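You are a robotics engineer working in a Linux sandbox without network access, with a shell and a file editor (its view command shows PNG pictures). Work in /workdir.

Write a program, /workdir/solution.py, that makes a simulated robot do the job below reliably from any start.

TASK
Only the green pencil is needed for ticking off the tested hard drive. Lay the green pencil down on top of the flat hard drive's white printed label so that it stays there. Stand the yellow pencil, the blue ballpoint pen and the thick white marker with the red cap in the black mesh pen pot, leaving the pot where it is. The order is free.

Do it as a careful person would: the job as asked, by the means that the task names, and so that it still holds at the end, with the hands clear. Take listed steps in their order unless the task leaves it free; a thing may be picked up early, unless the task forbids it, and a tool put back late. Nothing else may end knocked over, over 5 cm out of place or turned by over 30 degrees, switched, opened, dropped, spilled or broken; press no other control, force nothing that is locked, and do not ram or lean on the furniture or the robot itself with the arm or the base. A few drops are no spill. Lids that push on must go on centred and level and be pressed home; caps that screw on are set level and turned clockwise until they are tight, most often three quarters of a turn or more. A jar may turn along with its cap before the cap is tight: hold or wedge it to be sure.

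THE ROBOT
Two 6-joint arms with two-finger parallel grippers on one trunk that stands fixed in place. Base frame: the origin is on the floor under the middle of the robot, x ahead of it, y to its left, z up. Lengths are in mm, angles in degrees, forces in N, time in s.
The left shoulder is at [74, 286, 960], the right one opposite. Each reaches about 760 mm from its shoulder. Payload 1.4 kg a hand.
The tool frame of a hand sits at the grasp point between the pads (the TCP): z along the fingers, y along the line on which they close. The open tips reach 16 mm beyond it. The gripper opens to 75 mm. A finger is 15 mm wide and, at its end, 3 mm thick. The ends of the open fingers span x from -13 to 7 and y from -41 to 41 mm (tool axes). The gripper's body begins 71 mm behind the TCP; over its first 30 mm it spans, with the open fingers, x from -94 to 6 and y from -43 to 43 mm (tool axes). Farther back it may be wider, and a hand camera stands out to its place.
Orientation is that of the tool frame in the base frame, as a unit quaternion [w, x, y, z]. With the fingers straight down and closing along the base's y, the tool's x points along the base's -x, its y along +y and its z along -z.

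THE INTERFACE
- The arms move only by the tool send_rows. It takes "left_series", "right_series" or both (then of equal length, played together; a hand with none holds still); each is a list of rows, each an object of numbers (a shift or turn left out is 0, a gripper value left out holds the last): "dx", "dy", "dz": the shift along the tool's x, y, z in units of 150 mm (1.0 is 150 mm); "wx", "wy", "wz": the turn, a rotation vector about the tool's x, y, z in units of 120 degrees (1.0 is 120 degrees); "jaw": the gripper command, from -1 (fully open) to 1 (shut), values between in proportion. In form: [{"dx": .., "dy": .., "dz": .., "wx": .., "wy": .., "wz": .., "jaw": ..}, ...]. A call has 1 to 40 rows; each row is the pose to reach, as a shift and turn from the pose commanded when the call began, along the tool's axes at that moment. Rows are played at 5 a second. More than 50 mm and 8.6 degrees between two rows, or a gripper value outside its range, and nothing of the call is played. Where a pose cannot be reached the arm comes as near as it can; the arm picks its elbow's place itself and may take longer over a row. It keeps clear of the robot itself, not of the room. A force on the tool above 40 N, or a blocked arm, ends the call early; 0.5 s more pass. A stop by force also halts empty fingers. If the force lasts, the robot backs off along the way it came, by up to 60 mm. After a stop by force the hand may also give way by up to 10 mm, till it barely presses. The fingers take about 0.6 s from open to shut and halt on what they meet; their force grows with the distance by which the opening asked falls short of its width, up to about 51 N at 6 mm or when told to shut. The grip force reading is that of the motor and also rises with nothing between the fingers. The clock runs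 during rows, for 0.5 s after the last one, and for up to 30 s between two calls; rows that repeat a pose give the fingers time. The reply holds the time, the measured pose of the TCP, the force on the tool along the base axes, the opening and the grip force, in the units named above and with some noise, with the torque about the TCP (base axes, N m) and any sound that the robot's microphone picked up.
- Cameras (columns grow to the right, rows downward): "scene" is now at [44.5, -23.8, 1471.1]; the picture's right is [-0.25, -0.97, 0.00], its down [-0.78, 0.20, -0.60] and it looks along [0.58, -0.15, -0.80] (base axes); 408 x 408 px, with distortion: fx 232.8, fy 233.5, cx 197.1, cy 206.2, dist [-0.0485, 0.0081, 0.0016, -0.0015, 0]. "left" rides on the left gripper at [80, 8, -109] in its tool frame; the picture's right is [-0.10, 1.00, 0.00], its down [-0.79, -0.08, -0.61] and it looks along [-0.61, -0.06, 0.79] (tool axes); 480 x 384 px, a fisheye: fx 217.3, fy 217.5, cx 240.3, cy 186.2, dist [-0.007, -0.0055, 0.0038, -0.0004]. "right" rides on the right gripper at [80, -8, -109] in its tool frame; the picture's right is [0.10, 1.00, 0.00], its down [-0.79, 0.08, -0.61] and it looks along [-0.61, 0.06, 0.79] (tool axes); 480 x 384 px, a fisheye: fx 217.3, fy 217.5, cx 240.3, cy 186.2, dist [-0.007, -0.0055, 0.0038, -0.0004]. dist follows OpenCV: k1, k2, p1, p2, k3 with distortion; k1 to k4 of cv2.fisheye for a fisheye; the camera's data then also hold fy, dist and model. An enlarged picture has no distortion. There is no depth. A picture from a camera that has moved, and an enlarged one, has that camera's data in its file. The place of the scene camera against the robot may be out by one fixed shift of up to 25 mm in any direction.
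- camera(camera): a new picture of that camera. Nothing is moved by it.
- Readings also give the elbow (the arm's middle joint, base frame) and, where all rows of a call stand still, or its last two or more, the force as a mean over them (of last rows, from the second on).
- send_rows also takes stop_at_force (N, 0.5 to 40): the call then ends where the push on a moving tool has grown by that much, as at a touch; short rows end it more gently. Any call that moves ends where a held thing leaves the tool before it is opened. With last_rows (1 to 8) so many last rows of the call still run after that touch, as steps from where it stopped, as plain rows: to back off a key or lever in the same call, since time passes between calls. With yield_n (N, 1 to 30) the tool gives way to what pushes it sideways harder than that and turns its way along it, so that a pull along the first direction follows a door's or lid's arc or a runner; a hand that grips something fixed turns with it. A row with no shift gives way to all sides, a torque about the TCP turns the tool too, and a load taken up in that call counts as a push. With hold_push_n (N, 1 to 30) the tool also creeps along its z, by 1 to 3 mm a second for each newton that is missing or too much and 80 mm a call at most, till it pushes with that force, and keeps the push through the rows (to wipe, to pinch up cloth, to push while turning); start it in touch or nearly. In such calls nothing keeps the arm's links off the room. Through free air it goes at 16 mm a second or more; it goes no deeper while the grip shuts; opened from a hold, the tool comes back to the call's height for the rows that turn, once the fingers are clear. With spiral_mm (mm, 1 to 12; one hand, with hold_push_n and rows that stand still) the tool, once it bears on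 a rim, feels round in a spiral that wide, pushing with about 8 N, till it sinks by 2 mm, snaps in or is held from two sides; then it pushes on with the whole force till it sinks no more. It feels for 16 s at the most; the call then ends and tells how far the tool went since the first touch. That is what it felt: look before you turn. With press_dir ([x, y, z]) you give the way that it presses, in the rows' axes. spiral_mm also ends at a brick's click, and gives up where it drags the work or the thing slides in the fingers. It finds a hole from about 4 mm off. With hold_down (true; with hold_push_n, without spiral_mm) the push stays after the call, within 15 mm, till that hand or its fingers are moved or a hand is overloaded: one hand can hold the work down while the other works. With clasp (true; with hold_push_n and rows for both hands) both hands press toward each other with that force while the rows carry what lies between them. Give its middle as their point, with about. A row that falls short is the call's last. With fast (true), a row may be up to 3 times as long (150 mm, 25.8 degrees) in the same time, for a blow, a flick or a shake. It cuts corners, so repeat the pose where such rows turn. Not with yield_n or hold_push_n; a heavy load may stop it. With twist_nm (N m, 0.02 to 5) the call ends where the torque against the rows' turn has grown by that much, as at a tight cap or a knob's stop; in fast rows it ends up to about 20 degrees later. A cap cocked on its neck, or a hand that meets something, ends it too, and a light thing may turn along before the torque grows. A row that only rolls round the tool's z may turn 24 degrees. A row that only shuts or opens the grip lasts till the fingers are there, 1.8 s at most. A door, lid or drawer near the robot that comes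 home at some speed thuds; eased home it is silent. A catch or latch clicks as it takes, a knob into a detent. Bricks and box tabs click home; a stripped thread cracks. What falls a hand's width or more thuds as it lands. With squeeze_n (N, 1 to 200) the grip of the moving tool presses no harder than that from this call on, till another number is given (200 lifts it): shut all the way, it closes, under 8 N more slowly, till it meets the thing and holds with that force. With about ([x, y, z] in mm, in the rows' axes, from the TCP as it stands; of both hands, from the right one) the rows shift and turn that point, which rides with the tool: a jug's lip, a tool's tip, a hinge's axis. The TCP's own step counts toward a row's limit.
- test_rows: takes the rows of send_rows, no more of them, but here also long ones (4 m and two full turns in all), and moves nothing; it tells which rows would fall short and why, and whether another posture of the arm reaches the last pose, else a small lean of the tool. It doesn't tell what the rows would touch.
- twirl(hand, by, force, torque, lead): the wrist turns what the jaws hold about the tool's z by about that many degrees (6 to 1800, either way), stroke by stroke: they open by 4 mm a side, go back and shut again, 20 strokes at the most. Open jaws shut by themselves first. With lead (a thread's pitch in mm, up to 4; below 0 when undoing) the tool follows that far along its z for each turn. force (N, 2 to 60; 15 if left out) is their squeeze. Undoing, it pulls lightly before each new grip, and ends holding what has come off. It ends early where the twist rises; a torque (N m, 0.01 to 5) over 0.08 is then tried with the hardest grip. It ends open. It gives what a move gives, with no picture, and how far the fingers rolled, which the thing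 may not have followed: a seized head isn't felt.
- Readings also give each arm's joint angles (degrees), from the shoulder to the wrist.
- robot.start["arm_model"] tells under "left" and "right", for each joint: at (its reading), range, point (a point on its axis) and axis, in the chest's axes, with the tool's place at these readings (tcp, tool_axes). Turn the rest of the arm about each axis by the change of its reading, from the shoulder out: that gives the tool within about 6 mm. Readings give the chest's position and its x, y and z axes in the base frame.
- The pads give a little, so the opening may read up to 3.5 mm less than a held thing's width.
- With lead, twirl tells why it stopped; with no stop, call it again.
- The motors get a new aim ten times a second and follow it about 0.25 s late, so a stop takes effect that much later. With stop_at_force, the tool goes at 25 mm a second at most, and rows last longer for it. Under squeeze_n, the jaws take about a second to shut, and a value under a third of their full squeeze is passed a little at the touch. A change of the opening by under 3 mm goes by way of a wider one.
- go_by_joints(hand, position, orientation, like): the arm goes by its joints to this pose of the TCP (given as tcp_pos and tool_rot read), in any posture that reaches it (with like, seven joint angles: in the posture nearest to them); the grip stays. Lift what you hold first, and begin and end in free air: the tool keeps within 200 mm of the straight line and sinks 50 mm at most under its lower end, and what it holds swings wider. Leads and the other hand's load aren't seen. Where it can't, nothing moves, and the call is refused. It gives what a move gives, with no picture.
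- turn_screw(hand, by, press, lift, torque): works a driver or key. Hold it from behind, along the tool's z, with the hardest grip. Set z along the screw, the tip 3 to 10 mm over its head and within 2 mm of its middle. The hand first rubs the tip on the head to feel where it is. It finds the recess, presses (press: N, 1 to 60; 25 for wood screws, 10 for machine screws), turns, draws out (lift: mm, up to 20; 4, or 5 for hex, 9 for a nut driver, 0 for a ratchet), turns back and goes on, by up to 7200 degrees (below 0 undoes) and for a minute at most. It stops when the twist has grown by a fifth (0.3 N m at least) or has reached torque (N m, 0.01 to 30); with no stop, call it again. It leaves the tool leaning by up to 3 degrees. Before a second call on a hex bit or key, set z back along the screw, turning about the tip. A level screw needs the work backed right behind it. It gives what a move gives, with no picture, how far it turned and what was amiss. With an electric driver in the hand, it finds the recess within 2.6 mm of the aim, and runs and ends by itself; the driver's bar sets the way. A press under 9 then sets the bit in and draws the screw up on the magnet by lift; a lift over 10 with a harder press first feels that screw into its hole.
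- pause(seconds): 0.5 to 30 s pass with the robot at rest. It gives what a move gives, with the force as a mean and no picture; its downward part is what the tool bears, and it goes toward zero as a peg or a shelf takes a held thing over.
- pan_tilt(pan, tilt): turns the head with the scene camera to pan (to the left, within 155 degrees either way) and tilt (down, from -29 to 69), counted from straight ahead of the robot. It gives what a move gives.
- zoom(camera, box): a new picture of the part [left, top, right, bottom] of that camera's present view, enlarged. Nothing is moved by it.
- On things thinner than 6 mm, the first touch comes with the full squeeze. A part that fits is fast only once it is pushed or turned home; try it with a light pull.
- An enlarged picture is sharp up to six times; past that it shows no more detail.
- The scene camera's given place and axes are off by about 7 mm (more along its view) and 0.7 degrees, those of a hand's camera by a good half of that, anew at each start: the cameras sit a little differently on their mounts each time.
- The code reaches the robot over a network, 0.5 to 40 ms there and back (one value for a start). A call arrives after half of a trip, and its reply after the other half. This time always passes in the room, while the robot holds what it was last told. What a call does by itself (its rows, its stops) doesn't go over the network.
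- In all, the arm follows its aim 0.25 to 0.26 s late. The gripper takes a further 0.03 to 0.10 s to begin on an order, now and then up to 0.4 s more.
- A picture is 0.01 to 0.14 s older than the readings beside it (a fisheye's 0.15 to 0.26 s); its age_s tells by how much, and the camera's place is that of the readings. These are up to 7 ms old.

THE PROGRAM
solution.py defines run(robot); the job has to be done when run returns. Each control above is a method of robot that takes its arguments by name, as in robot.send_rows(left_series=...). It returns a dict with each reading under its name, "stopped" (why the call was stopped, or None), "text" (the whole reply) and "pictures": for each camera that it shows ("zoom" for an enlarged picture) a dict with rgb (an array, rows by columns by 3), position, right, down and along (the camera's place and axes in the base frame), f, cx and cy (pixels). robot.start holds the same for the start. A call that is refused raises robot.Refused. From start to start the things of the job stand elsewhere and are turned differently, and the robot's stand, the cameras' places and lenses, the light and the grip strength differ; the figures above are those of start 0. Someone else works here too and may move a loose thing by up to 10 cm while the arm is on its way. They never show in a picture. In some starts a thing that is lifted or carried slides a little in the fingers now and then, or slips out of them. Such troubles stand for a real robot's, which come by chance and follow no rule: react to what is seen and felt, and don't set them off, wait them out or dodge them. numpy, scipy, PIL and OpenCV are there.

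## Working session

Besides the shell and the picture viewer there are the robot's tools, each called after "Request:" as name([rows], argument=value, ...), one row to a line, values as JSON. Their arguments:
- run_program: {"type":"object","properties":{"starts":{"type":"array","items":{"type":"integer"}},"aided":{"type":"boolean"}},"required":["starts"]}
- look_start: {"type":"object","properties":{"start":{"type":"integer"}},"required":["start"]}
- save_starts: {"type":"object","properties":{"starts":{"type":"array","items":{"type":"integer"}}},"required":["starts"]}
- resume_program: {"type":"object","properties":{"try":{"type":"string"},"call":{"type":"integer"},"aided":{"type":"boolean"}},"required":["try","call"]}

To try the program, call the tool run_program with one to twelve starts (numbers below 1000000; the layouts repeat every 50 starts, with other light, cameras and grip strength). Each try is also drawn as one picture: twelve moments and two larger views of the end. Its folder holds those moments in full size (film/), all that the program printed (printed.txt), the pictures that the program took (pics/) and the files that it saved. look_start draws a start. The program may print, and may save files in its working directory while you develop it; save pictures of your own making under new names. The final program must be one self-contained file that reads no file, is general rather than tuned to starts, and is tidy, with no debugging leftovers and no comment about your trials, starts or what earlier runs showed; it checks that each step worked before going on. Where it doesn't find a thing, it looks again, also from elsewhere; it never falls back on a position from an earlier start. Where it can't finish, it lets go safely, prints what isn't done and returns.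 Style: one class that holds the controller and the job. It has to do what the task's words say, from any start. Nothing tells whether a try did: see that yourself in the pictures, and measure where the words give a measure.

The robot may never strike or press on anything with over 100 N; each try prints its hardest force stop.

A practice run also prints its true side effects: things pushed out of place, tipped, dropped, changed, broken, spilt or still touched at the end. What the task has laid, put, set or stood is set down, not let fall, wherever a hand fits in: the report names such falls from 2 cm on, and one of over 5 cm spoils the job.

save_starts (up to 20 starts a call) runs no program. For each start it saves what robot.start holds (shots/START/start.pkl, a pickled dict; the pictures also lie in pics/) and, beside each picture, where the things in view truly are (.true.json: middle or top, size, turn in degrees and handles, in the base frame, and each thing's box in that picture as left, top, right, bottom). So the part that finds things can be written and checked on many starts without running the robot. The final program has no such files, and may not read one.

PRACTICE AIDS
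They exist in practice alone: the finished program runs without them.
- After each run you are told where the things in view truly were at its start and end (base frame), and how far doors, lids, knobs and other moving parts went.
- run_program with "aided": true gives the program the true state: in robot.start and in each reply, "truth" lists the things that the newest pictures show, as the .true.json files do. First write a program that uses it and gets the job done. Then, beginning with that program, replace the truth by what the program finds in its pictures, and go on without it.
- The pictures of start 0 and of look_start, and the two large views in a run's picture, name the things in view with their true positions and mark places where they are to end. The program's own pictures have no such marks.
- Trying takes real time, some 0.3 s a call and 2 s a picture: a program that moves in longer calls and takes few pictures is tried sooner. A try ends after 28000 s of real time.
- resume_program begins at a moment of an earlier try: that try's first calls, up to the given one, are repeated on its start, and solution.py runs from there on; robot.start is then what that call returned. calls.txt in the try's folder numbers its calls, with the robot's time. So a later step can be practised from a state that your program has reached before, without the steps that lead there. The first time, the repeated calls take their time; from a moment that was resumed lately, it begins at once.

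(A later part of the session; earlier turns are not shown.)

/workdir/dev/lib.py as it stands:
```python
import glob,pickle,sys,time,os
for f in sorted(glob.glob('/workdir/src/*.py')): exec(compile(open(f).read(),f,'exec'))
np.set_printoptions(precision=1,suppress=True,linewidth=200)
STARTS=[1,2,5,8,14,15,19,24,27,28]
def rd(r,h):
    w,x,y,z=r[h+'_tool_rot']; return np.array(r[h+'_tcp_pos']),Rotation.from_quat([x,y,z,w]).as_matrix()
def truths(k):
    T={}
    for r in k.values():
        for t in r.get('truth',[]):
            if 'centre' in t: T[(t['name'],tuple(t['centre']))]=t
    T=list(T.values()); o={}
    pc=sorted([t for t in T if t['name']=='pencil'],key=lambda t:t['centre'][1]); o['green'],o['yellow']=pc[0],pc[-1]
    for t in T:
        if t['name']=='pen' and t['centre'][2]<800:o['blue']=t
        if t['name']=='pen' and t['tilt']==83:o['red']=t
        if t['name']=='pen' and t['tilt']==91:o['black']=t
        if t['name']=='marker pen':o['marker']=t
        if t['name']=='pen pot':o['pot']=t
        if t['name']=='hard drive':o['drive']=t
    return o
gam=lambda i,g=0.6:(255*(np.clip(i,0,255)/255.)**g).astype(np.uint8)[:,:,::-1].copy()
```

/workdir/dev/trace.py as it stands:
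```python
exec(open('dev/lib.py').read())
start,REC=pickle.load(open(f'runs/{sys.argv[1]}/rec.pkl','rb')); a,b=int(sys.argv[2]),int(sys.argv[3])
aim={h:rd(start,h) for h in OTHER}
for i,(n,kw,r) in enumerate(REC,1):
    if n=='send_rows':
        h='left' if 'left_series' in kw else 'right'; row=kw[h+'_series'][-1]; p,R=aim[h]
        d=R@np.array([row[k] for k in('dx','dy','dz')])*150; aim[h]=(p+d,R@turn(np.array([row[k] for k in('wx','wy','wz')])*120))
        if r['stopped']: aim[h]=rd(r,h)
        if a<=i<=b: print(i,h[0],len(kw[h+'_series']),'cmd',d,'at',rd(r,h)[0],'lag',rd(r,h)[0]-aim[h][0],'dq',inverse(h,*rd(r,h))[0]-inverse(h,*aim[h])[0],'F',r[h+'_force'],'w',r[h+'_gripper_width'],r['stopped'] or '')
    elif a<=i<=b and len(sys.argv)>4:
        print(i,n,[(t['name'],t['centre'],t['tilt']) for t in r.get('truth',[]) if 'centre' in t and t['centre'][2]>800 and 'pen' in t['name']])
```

Request:
run_program(starts=[8,3,1,21], aided=true)

```text
start 8: the program ran to its end; ended at 364 s after 258 calls; force stops 0; side effects: none; picture: runs/010_start8/film.png
truly, at the start (base frame, mm): pencil middle [482.0, -276.0, 764.0], turned -66.0 degrees; hard drive middle [595.0, -220.0, 764.0], turned -142.0 degrees; pencil middle [480.0, 189.0, 764.0], turned -81.0 degrees; pen middle [444.0, -1.0, 765.0], turned 58.0 degrees; marker pen middle [573.0, 267.0, 769.0], turned -114.0 degrees; pen middle [548.0, 122.0, 835.0], turned -73.0 degrees; pen middle [568.0, 68.0, 835.0], turned 111.0 degrees; pen pot middle [557.0, 95.0, 809.0], turned -9.0 degrees
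truly, at the end (base frame, mm): pencil middle [591.0, -222.0, 772.0], turned 76.0 degrees; hard drive middle [597.0, -220.0, 764.0], turned -142.0 degrees; pencil middle [575.0, 94.0, 835.0], turned 161.0 degrees; pot of pens top [559.0, 94.0, 764.0], turned -9.0 degrees; pen middle [576.0, 114.0, 834.0], turned -103.0 degrees; marker pen middle [546.0, 86.0, 831.0], turned 32.0 degrees; solder reel middle [638.0, -568.0, 793.0], turned -90.0 degrees; caddy screw middle [592.0, -632.0, 790.0], turned to 0.0 degrees (shut 0.0, open 720.0); laptop fan wheel middle [499.0, -654.0, 785.0], turned to 0.0 degrees (shut 0.0, open 360.0); dust brush middle [674.0, -392.0, 765.0], turned 90.0 degrees
truly, parts that move: laptop fan wheel turns from 0 (shut) to 360 (open) degrees: 0 at the start, 0 to 0 on the way, 0 at the end; first control key slides from 0 (shut) to 3 (open) mm: -0 at the start, -0 to -0 on the way, -0 at the end; caddy screw turns from 0 (shut) to 720 (open) degrees: 0 at the start, 0 to 0 on the way, 0 at the end; caddy screw turns from 0 (shut) to 720 (open) degrees: 0 at the start, 0 to 0 on the way, 0 at the end; menu key slides from 0 (shut) to 3 (open) mm: -0 at the start, -0 to -0 on the way, -0 at the end; alt key slides from 0 (shut) to 3 (open) mm: -0 at the start, -0 to -0 on the way, -0 at the end; caddy screw turns from 0 (shut) to 720 (open) degrees: 0 at the start, 0 to 0 on the way, 0 at the end; drive dock switch turns from -12 (shut) to 12 (open) degrees: -12 at the start, -12 to -12 on the way, -12 at the end
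[258] Done.

start 3: the program ran to its end; ended at 367 s after 290 calls; force stops 0; side effects: none; picture: runs/010_start3/film.png
truly, at the start (base frame, mm): pencil middle [451.0, -193.0, 764.0], turned 83.0 degrees; hard drive middle [561.0, -191.0, 764.0], turned -143.0 degrees; pencil middle [431.0, 151.0, 764.0], turned -94.0 degrees; pot of pens top [621.0, 68.0, 764.0], turned -47.0 degrees; pen middle [533.0, -36.0, 765.0], turned 93.0 degrees; marker pen middle [499.0, 340.0, 769.0], turned -51.0 degrees; pen middle [630.0, 95.0, 835.0], turned -111.0 degrees; pen middle [614.0, 40.0, 835.0], turned 73.0 degrees; pen pot middle [621.0, 68.0, 809.0], turned -47.0 degrees; memory module middle [696.0, 212.0, 765.0], turned -90.0 degrees; antistatic tray middle [715.0, 210.0, 767.0], turned -90.0 degrees; memory module middle [734.0, 206.0, 765.0], turned -90.0 degrees; green circuit board middle [716.0, 348.0, 765.0], turned -71.0 degrees
truly, at the end (base frame, mm): pencil middle [451.0, -193.0, 764.0], turned 83.0 degrees; hard drive middle [561.0, -191.0, 764.0], turned -143.0 degrees; pencil middle [650.0, 80.0, 850.0], turned -153.0 degrees; pot of pens top [621.0, 68.0, 764.0], turned -47.0 degrees; pen middle [647.0, 59.0, 833.0], turned -171.0 degrees; marker pen middle [609.0, 74.0, 831.0], turned -45.0 degrees; battery lock slider middle [459.0, -631.0, 791.0], slid to 0.0 (shut 0.0, open 3.0); solder reel middle [638.0, -568.0, 793.0], turned -90.0 degrees; laptop fan wheel middle [499.0, -654.0, 785.0], turned to 0.0 degrees (shut 0.0, open 360.0); caddy screw middle [592.0, -632.0, 790.0], turned to 0.0 degrees (shut 0.0, open 720.0)
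truly, parts that move: battery lock slider slides from 0 (shut) to 3 (open) mm: 0 at the start, 0 to 0 on the way, 0 at the end; laptop fan wheel turns from 0 (shut) to 360 (open) degrees: 0 at the start, 0 to 0 on the way, 0 at the end; caddy screw turns from 0 (shut) to 720 (open) degrees: 0 at the start, 0 to 0 on the way, 0 at the end; brass wool slides from 0 (shut) to 11 (open) mm: -0 at the start, -0 to -0 on the way, -0 at the end; second contact spring slides from 0 (shut) to 2 (open) mm: -0 at the start, -0 to -0 on the way, -0 at the end; first contact spring slides from 0 (shut) to 2 (open) mm: -0 at the start, -0 to -0 on the way, -0 at the end; space key slides from 0 (shut) to 3 (open) mm: -0 at the start, -0 to -0 on the way, -0 at the end; tab key slides from 0 (shut) to 3 (open) mm: -0 at the start, -0 to -0 on the way, -0 at the end
[234] Trying again: no way to reach the green pencil
[248] Trying again: no way to reach the green pencil
[262] Trying again: no way to reach the green pencil
[276] Trying again: no way to reach the green pencil
[290] Not done: green pencil

start 1: the program ran to its end; ended at 465 s after 347 calls; force stops 0; side effects: none; picture: runs/010_start1/film.png
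truly, at the start (base frame, mm): pencil middle [440.0, -310.0, 764.0], turned 86.0 degrees; hard drive middle [583.0, -244.0, 764.0], turned 167.0 degrees; pencil middle [429.0, -21.0, 764.0], turned 78.0 degrees; pot of pens top [617.0, -22.0, 764.0], turned 174.0 degrees; pen middle [511.0, -83.0, 765.0], turned 79.0 degrees; marker pen middle [481.0, 155.0, 769.0], turned -180.0 degrees; pen middle [604.0, 4.0, 835.0], turned -66.0 degrees; pen pot middle [617.0, -22.0, 809.0], turned 174.0 degrees; pen middle [628.0, -48.0, 835.0], turned 110.0 degrees; laptop fan wheel middle [499.0, -704.0, 785.0], turned to 0.0 degrees (shut 0.0, open 360.0); memory module middle [696.0, 162.0, 765.0], turned -90.0 degrees; antistatic tray middle [715.0, 160.0, 767.0], turned -90.0 degrees
truly, at the end (base frame, mm): pencil middle [440.0, -310.0, 764.0], turned 86.0 degrees; hard drive middle [583.0, -244.0, 764.0], turned 167.0 degrees; pencil middle [598.0, -47.0, 848.0], turned -150.0 degrees; pot of pens top [617.0, -22.0, 764.0], turned 173.0 degrees; pen middle [635.0, -2.0, 834.0], turned 71.0 degrees; marker pen middle [596.0, -20.0, 831.0], turned 3.0 degrees; dust brush middle [674.0, -442.0, 765.0], turned 90.0 degrees; solder reel middle [638.0, -618.0, 793.0], turned -90.0 degrees; laptop fan wheel middle [499.0, -704.0, 785.0], turned to 0.0 degrees (shut 0.0, open 360.0)
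truly, parts that move: laptop fan wheel turns from 0 (shut) to 360 (open) degrees: 0 at the start, 0 to 0 on the way, 0 at the end; caddy screw turns from 0 (shut) to 720 (open) degrees: 0 at the start, 0 to 0 on the way, 0 at the end; memory test key slides from 0 (shut) to 2 (open) mm: -0 at the start, -0 to -0 on the way, -0 at the end; first contact spring slides from 0 (shut) to 2 (open) mm: -0 at the start, -0 to -0 on the way, -0 at the end; second contact spring slides from 0 (shut) to 2 (open) mm: -0 at the start, -0 to -0 on the way, -0 at the end; battery lock slider slides from 0 (shut) to 3 (open) mm: 0 at the start, 0 to 0 on the way, 0 at the end; drive dock switch turns from -12 (shut) to 12 (open) degrees: -12 at the start, -12 to -12 on the way, -12 at the end; brass wool slides from 0 (shut) to 11 (open) mm: -0 at the start, -0 to -0 on the way, -0 at the end
[142] Trying again: the white marker does not show in the hand
[291] Trying again: no way to reach the green pencil
[305] Trying again: no way to reach the green pencil
[319] Trying again: no way to reach the green pencil
[333] Trying again: no way to reach the green pencil
[347] Not done: green pencil

start 21: the program ran to its end; ended at 435 s after 299 calls; force stops 0; side effects: none; picture: runs/010_start21/film.png
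truly, at the start (base frame, mm): pencil middle [378.0, -218.0, 764.0], turned -66.0 degrees; hard drive middle [520.0, -232.0, 764.0], turned 85.0 degrees; pencil middle [376.0, 126.0, 764.0], turned -91.0 degrees; pot of pens top [580.0, 36.0, 764.0], turned 109.0 degrees; pen middle [462.0, -68.0, 765.0], turned 100.0 degrees; marker pen middle [459.0, 202.0, 769.0], turned -90.0 degrees; pen middle [561.0, 15.0, 835.0], turned 45.0 degrees; pen middle [598.0, 58.0, 835.0], turned -131.0 degrees; pen pot middle [580.0, 36.0, 809.0], turned 109.0 degrees; memory module middle [646.0, 212.0, 765.0], turned -90.0 degrees; antistatic tray middle [665.0, 210.0, 767.0], turned -90.0 degrees; memory module middle [684.0, 206.0, 765.0], turned -90.0 degrees
truly, at the end (base frame, mm): pencil middle [517.0, -227.0, 772.0], turned 85.0 degrees; hard drive middle [520.0, -232.0, 764.0], turned 85.0 degrees; pencil middle [595.0, 10.0, 849.0], turned 114.0 degrees; marker pen middle [569.0, 51.0, 832.0], turned -20.0 degrees; cleaning swab middle [635.0, 462.0, 763.0], turned -87.0 degrees; flux remover beaker middle [735.0, 452.0, 823.0], turned -90.0 degrees; green circuit board middle [666.0, 348.0, 765.0], turned -71.0 degrees; solder reel middle [588.0, -568.0, 793.0], turned -90.0 degrees; caddy screw middle [542.0, -632.0, 790.0], turned to 0.0 degrees (shut 0.0, open 720.0); laptop fan wheel middle [449.0, -654.0, 785.0], turned to 0.0 degrees (shut 0.0, open 360.0)
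truly, parts that move: battery lock slider slides from 0 (shut) to 3 (open) mm: 0 at the start, 0 to 0 on the way, 0 at the end; laptop fan wheel turns from 0 (shut) to 360 (open) degrees: 0 at the start, 0 to 0 on the way, 0 at the end; caddy screw turns from 0 (shut) to 720 (open) degrees: 0 at the start, 0 to 0 on the way, 0 at the end; memory test key slides from 0 (shut) to 2 (open) mm: -0 at the start, -0 to -0 on the way, -0 at the end; brass wool slides from 0 (shut) to 11 (open) mm: -0 at the start, -0 to -0 on the way, -0 at the end; second contact spring slides from 0 (shut) to 2 (open) mm: -0 at the start, -0 to -0 on the way, -0 at the end; drive dock switch turns from -12 (shut) to 12 (open) degrees: -12 at the start, -12 to -12 on the way, -12 at the end; first contact spring slides from 0 (shut) to 2 (open) mm: -0 at the start, -0 to -0 on the way, -0 at the end
[49] Trying again: something is in the way of the right hand
[299] Done.
```

```bash
cd /workdir && for s in 8 3 1 21; do echo == $s; grep -v '  pot \|mount\|survey\|look ' runs/010_start$s/log.txt | cut -c1-330; done
```

```text
== 8
[23] standing red 0.96 6deg err [-1.5 -1.5 -0.3] tt83; black 0.31 7deg err [-0.7 -0.5 -0.5] tt91  
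[25] PLAN blue left 1 pitch 10.0  11s
[28]   seen blue 0.88 [-0.6  0.5  0. ] 1.5
[38] touch [ 1.3 -2.7 -1.7] [-0.6 -0.2  0.2] F [1.4, -1.8, 2.1] lag 8.5
[39] grip 11.6 22.0
[40]   insertion cost 6.1 gap 5 az -83 tilt 83 rise 155
[46] held blue 0.78 [-1.4 -4.3  7.6  0.6 -4.5] err [ 0.1 -0.2 -0.7] tt93
[46]   insertion cost 8.0 gap 5 az -83 tilt 83 rise 155
[62] touch [ 0.7 -0.8 -2.5] [-0.2 -0.2 -0.2] F [-0.7, 0.9, 3.9] lag 12.5
[67] standing black 0.31 7deg err [-0.7  0.5 -0.5] tt91; blue 0.75 8deg err [-1.7 -0.   0.3] tt99; red 0.94 7deg err [ 0.9 -0.8 -0.5] tt83  
[80] PLAN marker left 1 pitch 0.0  1s
[83]   seen marker 0.93 [-0.7 -1.2  0. ] 0.3
[92] touch [-0.5 -0.2  1.7] [-0.2  0.3 -0.1] F [-3.3, -0.1, 4.1] lag 13.0
[93] grip 16.2 21.5
[94]   insertion cost 0.9 gap 13 az 32 tilt 91 rise 154
[100] held marker 0.26 [ 3.2 -7.1  4.9  1.7  0. ] err [ 2.6 -6.8 -1.8] tt93
[100]   insertion cost 5.9 gap 10 az 26 tilt 93 rise 154
[118] touch [ 0.7 -1.7 -2.4] [-1.  -1.1  0.4] F [-2.4, 2.3, 3.8] lag 8.2
[123] standing black 0.31 7deg err [ 0.3  0.5 -0.5] tt91; marker 0.77 0deg err [ 0.2 -4.5  0.5] tt90; blue 0.76 10deg err [-0.2 -2.2 -0.1] tt99; red 0.94 8deg err [ 1.2 -1.4  0.4] tt83  
[136] PLAN yellow left 1 pitch 10.0  3s
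[139]   seen yellow 0.87 [1.3 0.8 0. ] 0.3
[150] touch [-0.6 -0.2 -3.7] [0.1 0.2 0.2] F [-0.9, 0.9, 3.0] lag 8.0
[151] grip 6.6 40.8
[152]   insertion cost 0.2 gap 12 az -30 tilt 63 rise 162
[158] held yellow 0.76 [ 8.4 -5.2 -3.7  0.4 -0.6] err [ 0.9 -0.4 -5. ] tt70
[158]   insertion cost 2.2 gap 17 az -30 tilt 63 rise 162
[162] held yellow 0.70 [ 0.4 -1.7 -0.2 -0.1  0.1] err [ 0.2 -1.3 -4.7] tt71
[162]   insertion cost 2.0 gap 17 az -30 tilt 63 rise 162
[166] held yellow 0.70 [ 1.4  1.4 -0.3  0.  -0.1] err [ 0.2 -0.9 -6.9] tt70
[166]   insertion cost 2.5 gap 18 az -31 tilt 64 rise 162
[170] held yellow 0.71 [-2.   1.5  0.6  0.3 -0.2] err [ 0.8 -1.5 -4.4] tt71
[170]   insertion cost 1.4 gap 16 az -31 tilt 64 rise 162
[174] held yellow 0.75 [-0.8  0.4 -0.3  0.   0. ] err [ 0.8 -0.8 -4.4] tt72
[174]   insertion cost 1.1 gap 15 az -31 tilt 64 rise 162
[195] touch [-3.4  0.4 -4.8] [-0.4 -1.5 -0.1] F [1.2, -0.1, 2.7] lag 8.9
[200] standing black 0.31 7deg err [ 0.3  0.5 -0.5] tt91; yellow 0.63 36deg err [ 0.5 -1.5 -1.4] tt59; marker 0.77 2deg err [ 3.4 -4.   0.4] tt90; blue 0.71 13deg err [-1.2 -2.7 -0.9] tt99; red 0.92 7deg err [ 1.6 -1.3  0.4] tt83  
[213] PLAN green right 1 pitch 10.0  0s
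[216]   seen green 0.88 [-0.   2.2  0. ] -0.3
[227] touch [ 1.6 -0.2 -3.6] [ 0.1  0.1 -0.3] F [-1.2, 0.2, 4.4] lag 10.8
[228] grip 5.9 49.2
[233]   seen label 0.31 [ 0.7 -0.1  0. ]
[243] touch [-0.1 -0.7 -3.8] [ 0.   0.1 -0.2] F [5.1, 0.4, 5.4] lag 14.5
[258] PRINT Done.
== 3
[23] standing red 0.89 8deg err [-2.6  2.3 -0.6] tt83; black 0.30 7deg err [-1.2  0.2 -0.5] tt91  
[25] PLAN blue right 1 pitch 10.0 restage 8s
[28]   seen blue 0.83 [ 1.8 -1.3  0. ] -2.1
[40] touch [1.6 0.5 1.3] [ 0.2 -0.9  0. ] F [-2.4, -1.0, 3.4] lag 12.2
[41] grip 9.0 28.0
[54] touch [ 1.9 -1.6 -1.6] [-0.3 -0.2  0.3] F [-6.6, 1.9, 3.4] lag 8.0
[69] PLAN blue right 1 pitch -10.0  5s
[72]   seen blue 0.87 [3.4 1.  0. ] 1.1
[83] touch [ 1.   0.8 -1.2] [-0.1 -0.3 -0.2] F [3.6, 0.0, 3.5] lag 11.1
[84] grip 11.3 23.2
[85]   insertion cost 8.4 gap 6 az -10 tilt 93 rise 155
[91] held blue 0.25 [-2.6 -0.3  2.  -0.9 -0.7] err [-6.6  8.2  3.7] tt89
[91]   insertion cost 9.1 gap 6 az -10 tilt 92 rise 155
[106] touch [-0.7  0.5  2.3] [ 0.7 -0.6 -0.3] F [-3.3, -4.2, 3.9] lag 14.7
[111] standing black 0.30 7deg err [-1.2  0.2 -0.5] tt91; blue 0.68 12deg err [-3.3  0.   0.4] tt86; red 0.90 8deg err [-2.7  1.6 -0.7] tt83  
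[124] PLAN marker left -1 pitch 0.0  4s
[127]   seen marker 0.92 [ 0.2 -1.2  0. ] -1.0
[137] touch [ 0.7 -0.3 -1. ] [-0.2 -0.  -0. ] F [-0.9, -0.7, 4.2] lag 13.0
[138] grip 19.6 21.2
[139]   insertion cost 0.0 gap 11 az -46 tilt 91 rise 154
[145] held marker 0.68 [-8.  -2.5  0.5  2.1  2.1] err [-1.3 -2.1 -2.5] tt90
[145]   insertion cost 0.7 gap 11 az -46 tilt 93 rise 154
[162] touch [-0.1 -0.  -3.5] [-0.2 -1.1  0.1] F [-4.4, 0.7, 4.4] lag 9.3
[167] standing black 0.30 7deg err [-1.2  1.2 -0.5] tt91; marker 0.74 2deg err [-2.6  0.6  0.5] tt90; blue 0.77 14deg err [-3.6 -1.4 -0.2] tt86; red 0.89 5deg err [-3.9 -0.1  0.7] tt83  
[180] PLAN yellow left 1 pitch 10.0  3s
[183]   seen yellow 0.86 [1.4 0.1 0. ] 0.5
[192] touch [ 0.5 -0.7 -0.4] [-0.1 -0.2  0.1] F [0.9, 0.5, 4.6] lag 7.9
[193] grip 6.7 49.0
[194]   insertion cost 4.3 gap 7 az 8 tilt 73 rise 155
[200] held yellow 0.56 [12.3 -3.1 -0.  -0.   0. ] err [-1.4 -2.1 -2.3] tt85
[200]   insertion cost 2.1 gap 15 az 8 tilt 73 rise 155
[216] touch [ 0.5 -0.1 -2.8] [-0.1 -0.3  0.2] F [-0.1, 0.5, 2.4] lag 13.5
[221] standing black 0.30 7deg err [-1.2  1.2 -0.5] tt91; yellow 0.46 7deg err [-2.1 -0.5 -0.6] tt83; marker 0.59 5deg err [-3.3  0.6  0.3] tt90; blue 0.80 15deg err [-2.8 -0.3 -0.3] tt86; red 0.80 7deg err [-2.5 -0.3  0.5] tt83  
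[234] PRINT Trying again: no way to reach the green pencil
[248] PRINT Trying again: no way to reach the green pencil
[262] PRINT Trying again: no way to reach the green pencil
[276] PRINT Trying again: no way to reach the green pencil
[290] PRINT Not done: green pencil
== 1
[23] standing red 0.75 6deg err [-0.6  2.2 -0.4] tt83; black 0.20 5deg err [ 7.9  1.8 -0.3] tt91  
[25] PLAN blue right -1 pitch -10.0  9s
[28]   seen blue 0.94 [2.  0.4 0. ] -0.2
[40] touch [0.2 1.1 5.3] [ 0.6 -1.  -0.1] F [5.8, 4.2, 5.7] lag 9.9
[41] grip 8.2 42.4
[42]   insertion cost 4.2 gap 4 az 44 tilt 94 rise 155
[48] held blue 0.67 [-17.4   2.1 -19.    0.4  -0.3] err [-1.6  2.9 -1.1] tt83
[48]   insertion cost 4.2 gap 6 az 44 tilt 94 rise 155
[52] held blue 0.69 [ 0.   1.  -0.5  0.6  1. ] err [-2.   2.1 -0.9] tt83
[52]   insertion cost 3.0 gap 6 az 44 tilt 95 rise 155
[69] touch [-1.4 -1.3 -3.5] [ 0.4 -0.9  0.4] F [-2.6, -0.8, 2.7] lag 12.2
[74] standing black 0.20 5deg err [ 7.9  1.8 -0.3] tt91; blue 0.72 12deg err [-2.4  3.  -0.7] tt78; red 0.78 8deg err [-1.6  2.   0.3] tt83  
[87] PLAN marker left 1 pitch 0.0 restage 7s
[90]   seen marker 0.86 [0.2 1.  0. ] -0.8
[99] touch [ 1.1 -0.8  2.5] [-0.1 -0.6  0.2] F [-0.6, -0.5, 3.0] lag 11.0
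[100] grip 16.0 21.4
[109] touch [ 1.7  1.2 13.1] [ 0.5 -0.5  0.4] F [-1.3, -0.5, 4.4] lag 12.7
[124] PLAN marker left 1 pitch 0.0  3s
[127]   seen marker 0.87 [-0.6 -5.7  0. ] -1.0
[134] touch [-0.5  0.1  5.3] [-0.1 -0.1 -0.1] F [-1.4, 0.6, 4.0] lag 9.8
[135] grip 16.0 21.5
[136]   insertion cost 0.4 gap 10 az -28 tilt 90 rise 154
[142] held marker 0.25 [13.8  8.5 13.5 -0.8 -1.9] err [-1.   5.4  5.2] tt92
[142] PRINT Trying again: the white marker does not show in the hand
[156] touch [2.6 1.9 3.1] [ 1.  -0.7  0.3] F [-0.5, 0.2, 3.4] lag 12.4
[171] PLAN marker left 1 pitch 0.0  3s
[174]   seen marker 0.88 [-3.3 -5.5  0. ] 0.3
[182] touch [0.1 0.  3. ] [-0.1 -0.1 -0. ] F [-1.0, 0.9, 3.3] lag 10.8
[183] grip 16.0 20.9
[184]   insertion cost 0.3 gap 10 az -28 tilt 90 rise 154
[190] held marker 0.26 [20.2  4.7  5.8 -4.3  1. ] err [-4.9  6.5 -3. ] tt92
[190]   insertion cost 2.2 gap 13 az -28 tilt 86 rise 154
[194] held marker 0.37 [-5.4  2.4 10.2  4.4 -0.1] err [-1.3  3.6  3.1] tt88
[194]   insertion cost 1.9 gap 12 az -28 tilt 91 rise 154
[198] held marker 0.34 [-2.4 -9.3  7.3  1.4 -2.2] err [-1.4 -9.6  4.9] tt93
[198]   insertion cost 1.5 gap 11 az -28 tilt 92 rise 154
[202] held marker 0.35 [-0.8 -3.5 -0.5 -0.2 -0.2] err [-2.2 -9.7  4.2] tt94
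[202]   insertion cost 1.1 gap 11 az -28 tilt 92 rise 154
[216] touch [-0.4  0.8  3.4] [-0.7 -0.8  0.2] F [-3.8, 2.3, 3.2] lag 9.9
[221] standing black 0.20 5deg err [ 7.9  1.8 -0.3] tt91; marker 0.65 11deg err [-2.4  1.2 -0.8] tt103; blue 0.64 12deg err [-3.6  3.  -0.6] tt78; red 0.67 9deg err [-1.9  1.8  0.1] tt83  
[234] PLAN yellow left -1 pitch 0.0  2s
[237]   seen yellow 0.69 [2.4 7.1 0. ] -0.5
[246] touch [ 2.8 -1.3  2.7] [-0.2 -0.6 -0.1] F [0.2, 0.0, 3.7] lag 9.2
[247] grip 6.5 31.1
[248]   insertion cost 0.8 gap 15 az 20 tilt 95 rise 155
[254] held yellow 0.52 [ -8.4  -8.8 -16.   -1.5  -2.5] err [-2.1  0.   2.1] tt97
[254]   insertion cost 2.2 gap 19 az 20 tilt 93 rise 155
[258] held yellow 0.66 [-1.5 -2.9 -0.5  0.2 -1.3] err [-0.5 -0.9  1.3] tt95
[258]   insertion cost 1.3 gap 20 az 20 tilt 93 rise 155
[273] touch [ 0.2  1.  -0.8] [-0.6 -0.5  0.2] F [-1.7, 2.2, 3.7] lag 14.1
[278] standing black 0.20 5deg err [ 7.9  1.8 -0.3] tt91; yellow 0.66 13deg err [-1.3  2.3 -0.4] tt103; marker 0.56 10deg err [-3.7  1.4 -0.6] tt104; blue 0.64 13deg err [-3.4  2.7 -0.7] tt78; red 0.48 12deg err [11.4  5.  -0.5] tt83  
[291] PRINT Trying again: no way to reach the green pencil
[305] PRINT Trying again: no way to reach the green pencil
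[319] PRINT Trying again: no way to reach the green pencil
[333] PRINT Trying again: no way to reach the green pencil
[347] PRINT Not done: green pencil
== 21
[23] standing red 0.93 9deg err [-1.6  1.4 -0.9] tt83; black 0.36 7deg err [ 0.1  0.  -0.5] tt91  
[25] PLAN blue right 1 pitch 0.0  4s
[28]   seen blue 0.83 [ 1.1 -1.   0. ] 1.0
[37] touch [ 0.4  0.5 -0.1] [-0.1  0.2 -0.2] F [-0.6, 0.0, 3.4] lag 10.5
[38] grip 11.2 24.8
[39]   insertion cost 0.1 gap 15 az 80 tilt 90 rise 155
[45] held blue 0.57 [-6.3  7.3 -0.5  2.2  3.7] err [-4.  -0.1  1.3] tt91
[45]   insertion cost 4.2 gap 9 az 80 tilt 92 rise 155
[49] PRINT Trying again: something is in the way of the right hand
[65] touch [ 3.1 -0.7  0.1] [-0.1 -1.1  0.1] F [-0.4, 1.0, 2.9] lag 9.4
[80] PLAN blue right 1 pitch 0.0  4s
[83]   seen blue 0.83 [2.7 0.8 0. ] 1.1
[92] touch [ 1.8  0.5 -0.1] [-0.1 -0.2 -0. ] F [-0.9, 0.0, 2.9] lag 9.4
[93] grip 11.2 22.9
[94]   insertion cost 0.1 gap 12 az 86 tilt 90 rise 155
[100] held blue 0.55 [-1.7  5.3  4.4 -2.   2.4] err [ 1.5  0.3 -2.7] tt88
[100]   insertion cost 1.4 gap 15 az 80 tilt 88 rise 155
[116] touch [ 0.6  0.2 -3.4] [ 0.3 -0.8 -0. ] F [-2.9, -1.4, 3.5] lag 13.3
[121] standing black 0.36 7deg err [-1.9  1.  -0.5] tt92; blue 0.68 33deg err [0.1 2.3 0.3] tt83; red 0.78 35deg err [-0.2 -2.9 -0.6] tt118  
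[134] PLAN marker left 1 pitch 10.0  3s
[137]   seen marker 0.89 [1.4 0.6 0. ] -0.5
[146] touch [ 2.2 -0.6  0.6] [-0.1 -0.4 -0. ] F [-0.1, -0.1, 3.8] lag 8.5
[147] grip 16.2 22.2
[148]   insertion cost 4.3 gap 6 az -88 tilt 81 rise 154
[155] held marker 0.60 [15.4 15.3  1.7  0.4 -1.7] err [-4.5 -1.1  2.2] tt90
[155]   insertion cost 2.7 gap 11 az -88 tilt 81 rise 154
[159] held marker 0.68 [ 2.   0.9  0.4  0.3 -0.1] err [-4.1 -0.8  1.9] tt91
[159]   insertion cost 1.3 gap 12 az -88 tilt 82 rise 154
[174] touch [ 1.8 -0.1 -1.5] [-0.2 -0.4 -0.2] F [-2.5, 0.7, 4.3] lag 10.7
[179] standing black 0.36 7deg ; marker 0.56 4deg ; blue 0.52 33deg ; red 0.69 33deg   
[192] PLAN yellow left 1 pitch 0.0  2s
[195]   seen yellow 0.74 [1.2 1.6 0. ] 0.2
[205] touch [ 1.  -1.2  0.1] [-0.5  0.  -0.2] F [-1.4, 0.5, 8.5] lag 9.6
[206] grip 6.6 44.8
[207]   insertion cost 0.0 gap 14 az -82 tilt 84 rise 155
[214] held yellow 0.39 [ 8.5  5.3  8.7  0.2 -2.1] err [-14.6   3.6  11.5] tt84
[214]   insertion cost 1.7 gap 20 az -82 tilt 84 rise 155
[218] held yellow 0.67 [12.6 13.7  7.5 -0.2  0.6] err [ 0.7  3.1 -1.5] tt85
[218]   insertion cost 1.3 gap 23 az -82 tilt 84 rise 155
[222] held yellow 0.75 [ 0.6  1.3  0.1 -1.3 -0.7] err [ 0.8  1.7 -2.8] tt85
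[222]   insertion cost 0.6 gap 22 az -82 tilt 82 rise 155
[239] touch [ 0.7  1.1 -7. ] [-0.3  0.  -0.2] F [-1.1, 0.4, 2.0] lag 10.8
[244] standing black 0.36 7deg ; yellow 0.55 10deg ; marker 0.56 3deg ; blue 0.50 33deg ; red 0.69 32deg   
[257] PLAN green right 1 pitch 0.0  1s
[260]   seen green 0.90 [0.1 2.3 0. ] -0.1
[270] touch [1.4 0.8 0.2] [-0.1  0.1 -0.1] F [-1.4, 0.7, 7.6] lag 9.7
[271] grip 6.3 23.6
[276]   seen label 0.30 [ 0.  -0.3  0. ]
[284] touch [ 0.7 -0.1  0.1] [ 0.2 -0.  -0.3] F [-0.2, 0.9, 3.2] lag 10.8
[299] PRINT Done.
```

View /workdir/runs/010_start21/film.png

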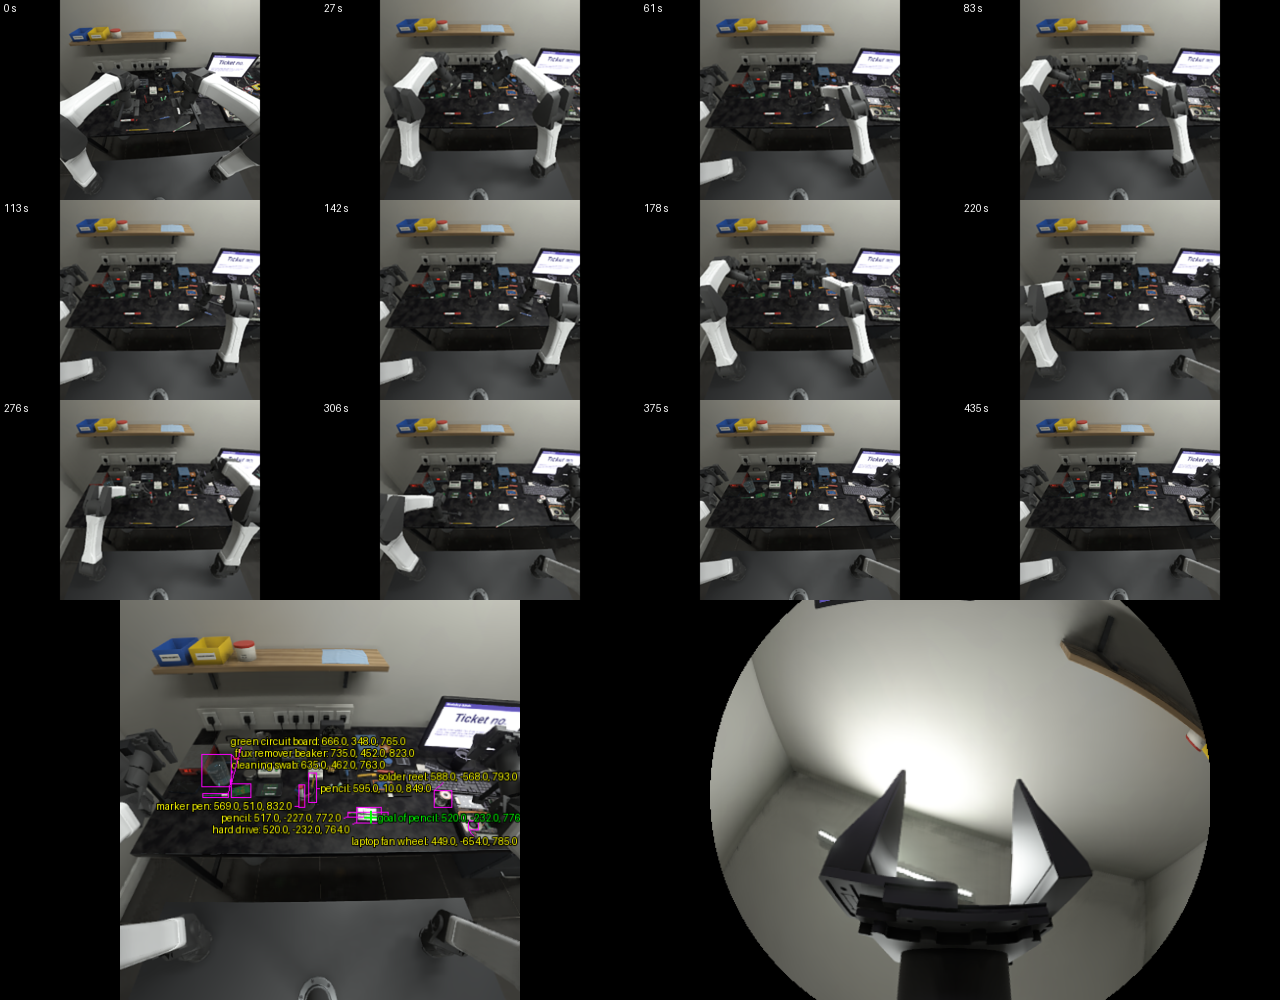

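```bash
cd /workdir && grep 'mount\|survey\|look ' runs/010_start1/log.txt | cut -c1-200 | head -32; python3 dev/trace.py 010_start21 45 51 t;  python3 dev/trace.py 010_start21 98 121 t | cut -c1-250
```

```text
[15] mount left [-0.4  3.1  3.1]
[16] mount right [ 4.7  0.  -4. ]
[16] survey lift 3 pot [622.3   7.6 760. ] label 0.29 {'blue': 0.8, 'marker': 0.74, 'yellow': 0.7, 'green': 0.79} 7s
[18] look left [-1.2 38.9  2.8 -0.2  1.9  0.3] d [0. 0. 0. 0. 0. 0.]
[20] look right [ 4.  19.5  0.7 -1.4  2.   2.8] d [0. 0. 0. 0. 0. 0.]
[28] look right [ 4.6 16.8 -1.  -2.5  2.5  3.2] d [ 0.5 -2.7 -1.7 -1.   0.5  0.4]
[46] look left [-0.3 39.   3.7 -0.9  1.8  0.7] d [ 0.9  0.1  0.9 -0.7 -0.2  0.4]
[87] survey lift 3 pot [623.    4.9 760. ] label 0.29 {'marker': 0.74, 'yellow': 0.7, 'green': 0.79} 4s
[90] look left [-1.9 37.8  2.9 -0.3  2.   0.5] d [-1.5 -1.2 -0.8  0.5  0.3 -0.3]
[104] look left [-1.8 35.7  2.8 -0.6  2.8  0.5] d [ 0.  -2.1 -0.  -0.3  0.8  0. ]
[124] survey lift 3 pot [623.    4.9 760. ] label 0.29 {'marker': 0.85, 'yellow': 0.7, 'green': 0.79} 5s
[127] look left [ 0.2 38.2  4.2 -0.   3.   0.8] d [2.1 2.4 1.4 0.6 0.1 0.4]
[140] look right [ 8.1 21.7  0.6 -0.3  1.3  2.4] d [ 3.5  4.9  1.6  2.2 -1.2 -0.8]
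[148] look left [-0.3 36.4  0.8 -0.6  2.7  0.2] d [-0.6 -1.7 -3.3 -0.6 -0.3 -0.6]
[171] survey lift 3 pot [623.    4.9 760. ] label 0.29 {'marker': 0.82, 'yellow': 0.7, 'green': 0.79} 4s
[174] look left [ 0.1 38.7  1.2 -0.8  2.8  0.5] d [ 0.4  2.2  0.4 -0.2  0.1  0.2]
[188] look right [ 7.5 21.5  0.6 -0.3  1.3  2.5] d [-0.5 -0.2 -0.1 -0.1  0.   0. ]
[234] survey lift 3 pot [623.    4.9 760. ] label 0.29 {'yellow': 0.7, 'green': 0.79} 3s
[237] look left [-0.5 32.6  0.2  1.3  1.8  0.5] d [-0.6 -6.1 -1.   2.1 -1.   0. ]
[252] look right [ 7.9 21.8  0.1 -0.3  1.4  2.5] d [ 0.3  0.2 -0.5  0.   0.1 -0. ]
[291] survey lift 3 pot [623.    4.9 760. ] label 0.29 {'green': 0.79} 4s
[305] survey lift 3 pot [623.    4.9 760. ] label 0.29 {'green': 0.79} 3s
[319] survey lift 3 pot [623.    4.9 760. ] label 0.29 {'green': 0.79} 3s
[333] survey lift 3 pot [623.    4.9 760. ] label 0.29 {'green': 0.79} 4s
[347] survey lift 3 pot [623.    4.9 760. ] label 0.29 {'green': 0.79} 3s
45 zoom [('pen', [615.0, 31.0, 999.0], 91), ('pen', [598.0, 58.0, 835.0], 83), ('pen', [561.0, 15.0, 835.0], 91), ('pen pot', [580.0, 36.0, 809.0], 0)]
46 r 3 cmd [  4.9  -1.2 -21.7] at [ 627.5   17.3 1017. ] lag [-1.3 -0.4  9. ] dq [ 0.  -1.1  0.1  1.  -0.2 -0.1] F [0.2, -1.3, 1.7] w 11.2 
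47 r 3 cmd [  0.1  -1.4 -19.7] at [628.3  16.5 996.2] lag [-0.5  0.2  7.9] dq [ 0.  -0.8 -0.3  1.1  0.1 -0.5] F [1.8, -0.6, 1.1] w 11.2 
48 r 3 cmd [ -3.   -0.3 -20.8] at [625.   16.  974.6] lag [-0.8  0.1  7.1] dq [ 0.  -0.8 -0.   0.7  0.2 -0.5] F [1.2, 0.6, 0.8] w 11.2 
49 r 3 cmd [ -2.    0.5 -21.1] at [624.8  16.2 966.5] lag [ 1.  -0.3 20.1] dq [-0.1 -1.5 -0.6 -0.2  0.4 -0.4] F [-5.1, -1.8, 4.1] w 11.2 
50 l 2 cmd [0. 0. 0.] at [ 526.7  262.3 1014.2] lag [-0.1  3.4  3.1] dq [ 0.2 -0.5 -0.1 -0.1  0.8 -0.6] F [-2.7, -0.6, -0.4] w 74.9 
51 r 10 cmd [ -0.   -0.  100.9] at [ 625.1   16.3 1032.1] lag [  1.3  -0.2 -15.2] dq [-0.1  1.3  0.2  0.1  0.3 -0.5] F [-1.3, -0.3, -2.1] w 11.2 
98 camera [('pen', [613.0, 37.0, 999.0], 88), ('pen', [597.0, 59.0, 835.0], 83), ('pen', [562.0, 15.0, 835.0], 91), ('pen pot', [580.0, 36.0, 809.0], 0)]
99 zoom [('pen', [613.0, 37.0, 999.0], 88), ('pen', [597.0, 59.0, 835.0], 83), ('pen', [562.0, 15.0, 835.0], 91), ('pen pot', [580.0, 36.0, 809.0], 0)]
100 zoom [('pen', [613.0, 37.0, 999.0], 88), ('pen', [597.0, 59.0, 835.0], 83), ('pen', [562.0, 15.0, 835.0], 91), ('pen pot', [580.0, 36.0, 809.0], 0)]
101 r 4 cmd [  1.8  -4.7 -17. ] at [ 625.6   16.9 1007.9] lag [ 1.3 -2.3 -7.7] dq [-0.3  0.8 -0.2  0.2  0.3  0.1] F [3.1, 1.2, -1.5] w 11.2 
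102 r 2 cmd [-2.7 -0.5 -3.6] at [ 622.3   16.5 1001.6] lag [  0.7  -2.1 -10.3] dq [-0.2  0.8 -0.2  1.   0.3 -0.2] F [7.9, 1.7, -0.5] w 11.2 
103 r 3 cmd [ -1.7   0.2 -19.2] at [620.6  17.1 994.7] lag [ 0.7 -1.7  1.9] dq [-0.2 -0.1 -0.5  1.   0.2 -0.4] F [4.7, 1.0, 0.6] w 11.2 
104 r 4 cmd [ -2.3  -0.1 -34.2] at [617.8  16.5 967.8] lag [ 0.2 -2.2  9.2] dq [-0.2 -0.9 -0.3  1.   0.4 -0.5] F [-2.1, -0.6, 2.1] w 11.2 
105 r 4 cmd [ -1.8   0.8 -29.1] at [616.8  17.9 938.2] lag [ 1.  -1.7  8.7] dq [-0.2 -1.  -0.   0.9 -0.  -0.5] F [1.2, -0.1, 0.7] w 11.2 
106 r 3 cmd [ -3.1  -0.2 -21.4] at [614.8  17.6 917. ] lag [ 2.2 -1.7  9. ] dq [-0.2 -1.  -0.1  0.8 -0.2 -0.5] F [-0.4, 0.6, 2.0] w 11.2 
107 r 3 cmd [ -3.4   0.4 -22.1] at [611.7  17.6 894.5] lag [ 2.5 -2.1  8.5] dq [-0.2 -0.9 -0.   0.5 -0.1 -0.2] F [0.1, 0.0, 1.4] w 11.2 
108 r 2 cmd [-0.3  0.  -2.5] at [611.6  17.5 892.3] lag [ 2.6 -2.2  8.8] dq [-0.3 -0.9 -0.1  0.5 -0.1 -0.2] F [-0.4, 0.4, 1.6] w 11.2 
109 r 2 cmd [-0.3  0.  -2.5] at [611.6  17.5 889.3] lag [ 2.9 -2.3  8.3] dq [-0.2 -1.   0.   0.5 -0.3 -0.4] F [1.5, 0.8, 1.9] w 11.2 
110 r 2 cmd [-0.3  0.  -2.5] at [611.3  17.3 887. ] lag [ 2.9 -2.5  8.5] dq [-0.3 -0.9 -0.1  0.5 -0.  -0.3] F [-0.4, -0.8, 1.8] w 11.2 
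111 r 2 cmd [-0.3  0.  -2.5] at [611.2  17.7 884.1] lag [ 3.  -2.1  8.1] dq [-0.3 -0.8 -0.2  0.5 -0.1 -0.2] F [0.8, -1.0, 2.3] w 11.2 
112 r 2 cmd [-0.3  0.  -2.5] at [610.2  17.4 881.3] lag [ 2.3 -2.5  7.8] dq [-0.3 -1.   0.2  0.4 -0.1 -0.3] F [-1.2, -1.3, 1.9] w 11.2 
113 r 2 cmd [-0.3  0.  -2.5] at [610.1  17.4 879.9] lag [ 2.5 -2.5  8.9] dq [-0.3 -1.   0.2  0.4 -0.  -0.3] F [-0.7, -0.7, 1.3] w 11.2 
114 r 2 cmd [-0.3  0.  -2.5] at [609.8  18.2 876.9] lag [ 2.4 -1.8  8.4] dq [-0.2 -0.9  0.1  0.4 -0.1 -0.2] F [-1.5, -0.6, 2.2] w 11.2 
115 r 2 cmd [-0.3  0.  -2.5] at [610.1  18.3 876.7] lag [ 3.  -1.7 10.6] dq [-0.2 -1.  -0.   0.2 -0.  -0.1] F [-1.0, -0.9, 1.9] w 11.2 
116 r 2 cmd [-0.3  0.  -2.5] at [610.4  18.4 876.6] lag [ 3.5 -1.6 13. ] dq [-0.2 -1.3  0.1 -0.1 -0.2 -0.3] F [-2.9, -1.4, 3.5] w 11.2 
117 r 3 cmd [0. 0. 0.] at [609.6  18.4 875.9] lag [ 2.7 -1.6 12.3] dq [-0.2 -1.3  0.   0.3  0.1 -0.2] F [-4.2, -0.9, 3.7] w 16.2 
118 r 8 cmd [ 8.1 -1.1 77. ] at [614.2  18.2 927. ] lag [ -0.8  -0.7 -13.6] dq [ 0.   0.9  0.5  0.2 -0.3 -0.3] F [-1.1, 0.3, -3.3] w 16.2 
119 r 20 cmd [-145.  -468.9  229.4] at [ 471.8 -449.2 1171.7] lag [1.8 0.8 1.7] dq [-0.1  0.4 -0.1 -0.8  0.6  0.3] F [1.1, -1.5, 0.0] w 74.9 
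120 zoom [('pen', [586.0, 46.0, 823.0], 83), ('pen', [574.0, 37.0, 823.0], 118), ('pen', [563.0, 14.0, 835.0], 92), ('pen pot', [580.0, 36.0, 809.0], 0)]
121 zoom [('pen', [586.0, 46.0, 823.0], 83), ('pen', [574.0, 37.0, 823.0], 118), ('pen', [563.0, 14.0, 835.0], 92), ('pen pot', [580.0, 36.0, 809.0], 0)]
```

```bash
cd /workdir && cat > dev/cat.py <<'EOF'
import cv2,sys,numpy as np
ims=[cv2.imread(f) for f in sys.argv[2:]]; n=int(sys.argv[1]); w=max(i.shape[1] for i in ims); h=max(i.shape[0] for i in ims)
ims=[np.pad(i,((0,h-i.shape[0]),(0,w-i.shape[1]),(0,0))) for i in ims]; ims+=[0*ims[0]]*(-len(ims)%n)
cv2.imwrite('/tmp/p.png',np.vstack([np.hstack(ims[i:i+n]) for i in range(0,len(ims),n)]))
EOF
python3 dev/cat.py 2 runs/010_start8/dbg_100_held.jpg runs/010_start3/dbg_091_held.jpg runs/010_start1/dbg_142_held.jpg runs/010_start1/dbg_202_held.jpg runs/010_start21/dbg_214_held.jpg runs/010_start1/dbg_048_held.jpg
```

```text
(no output)
```

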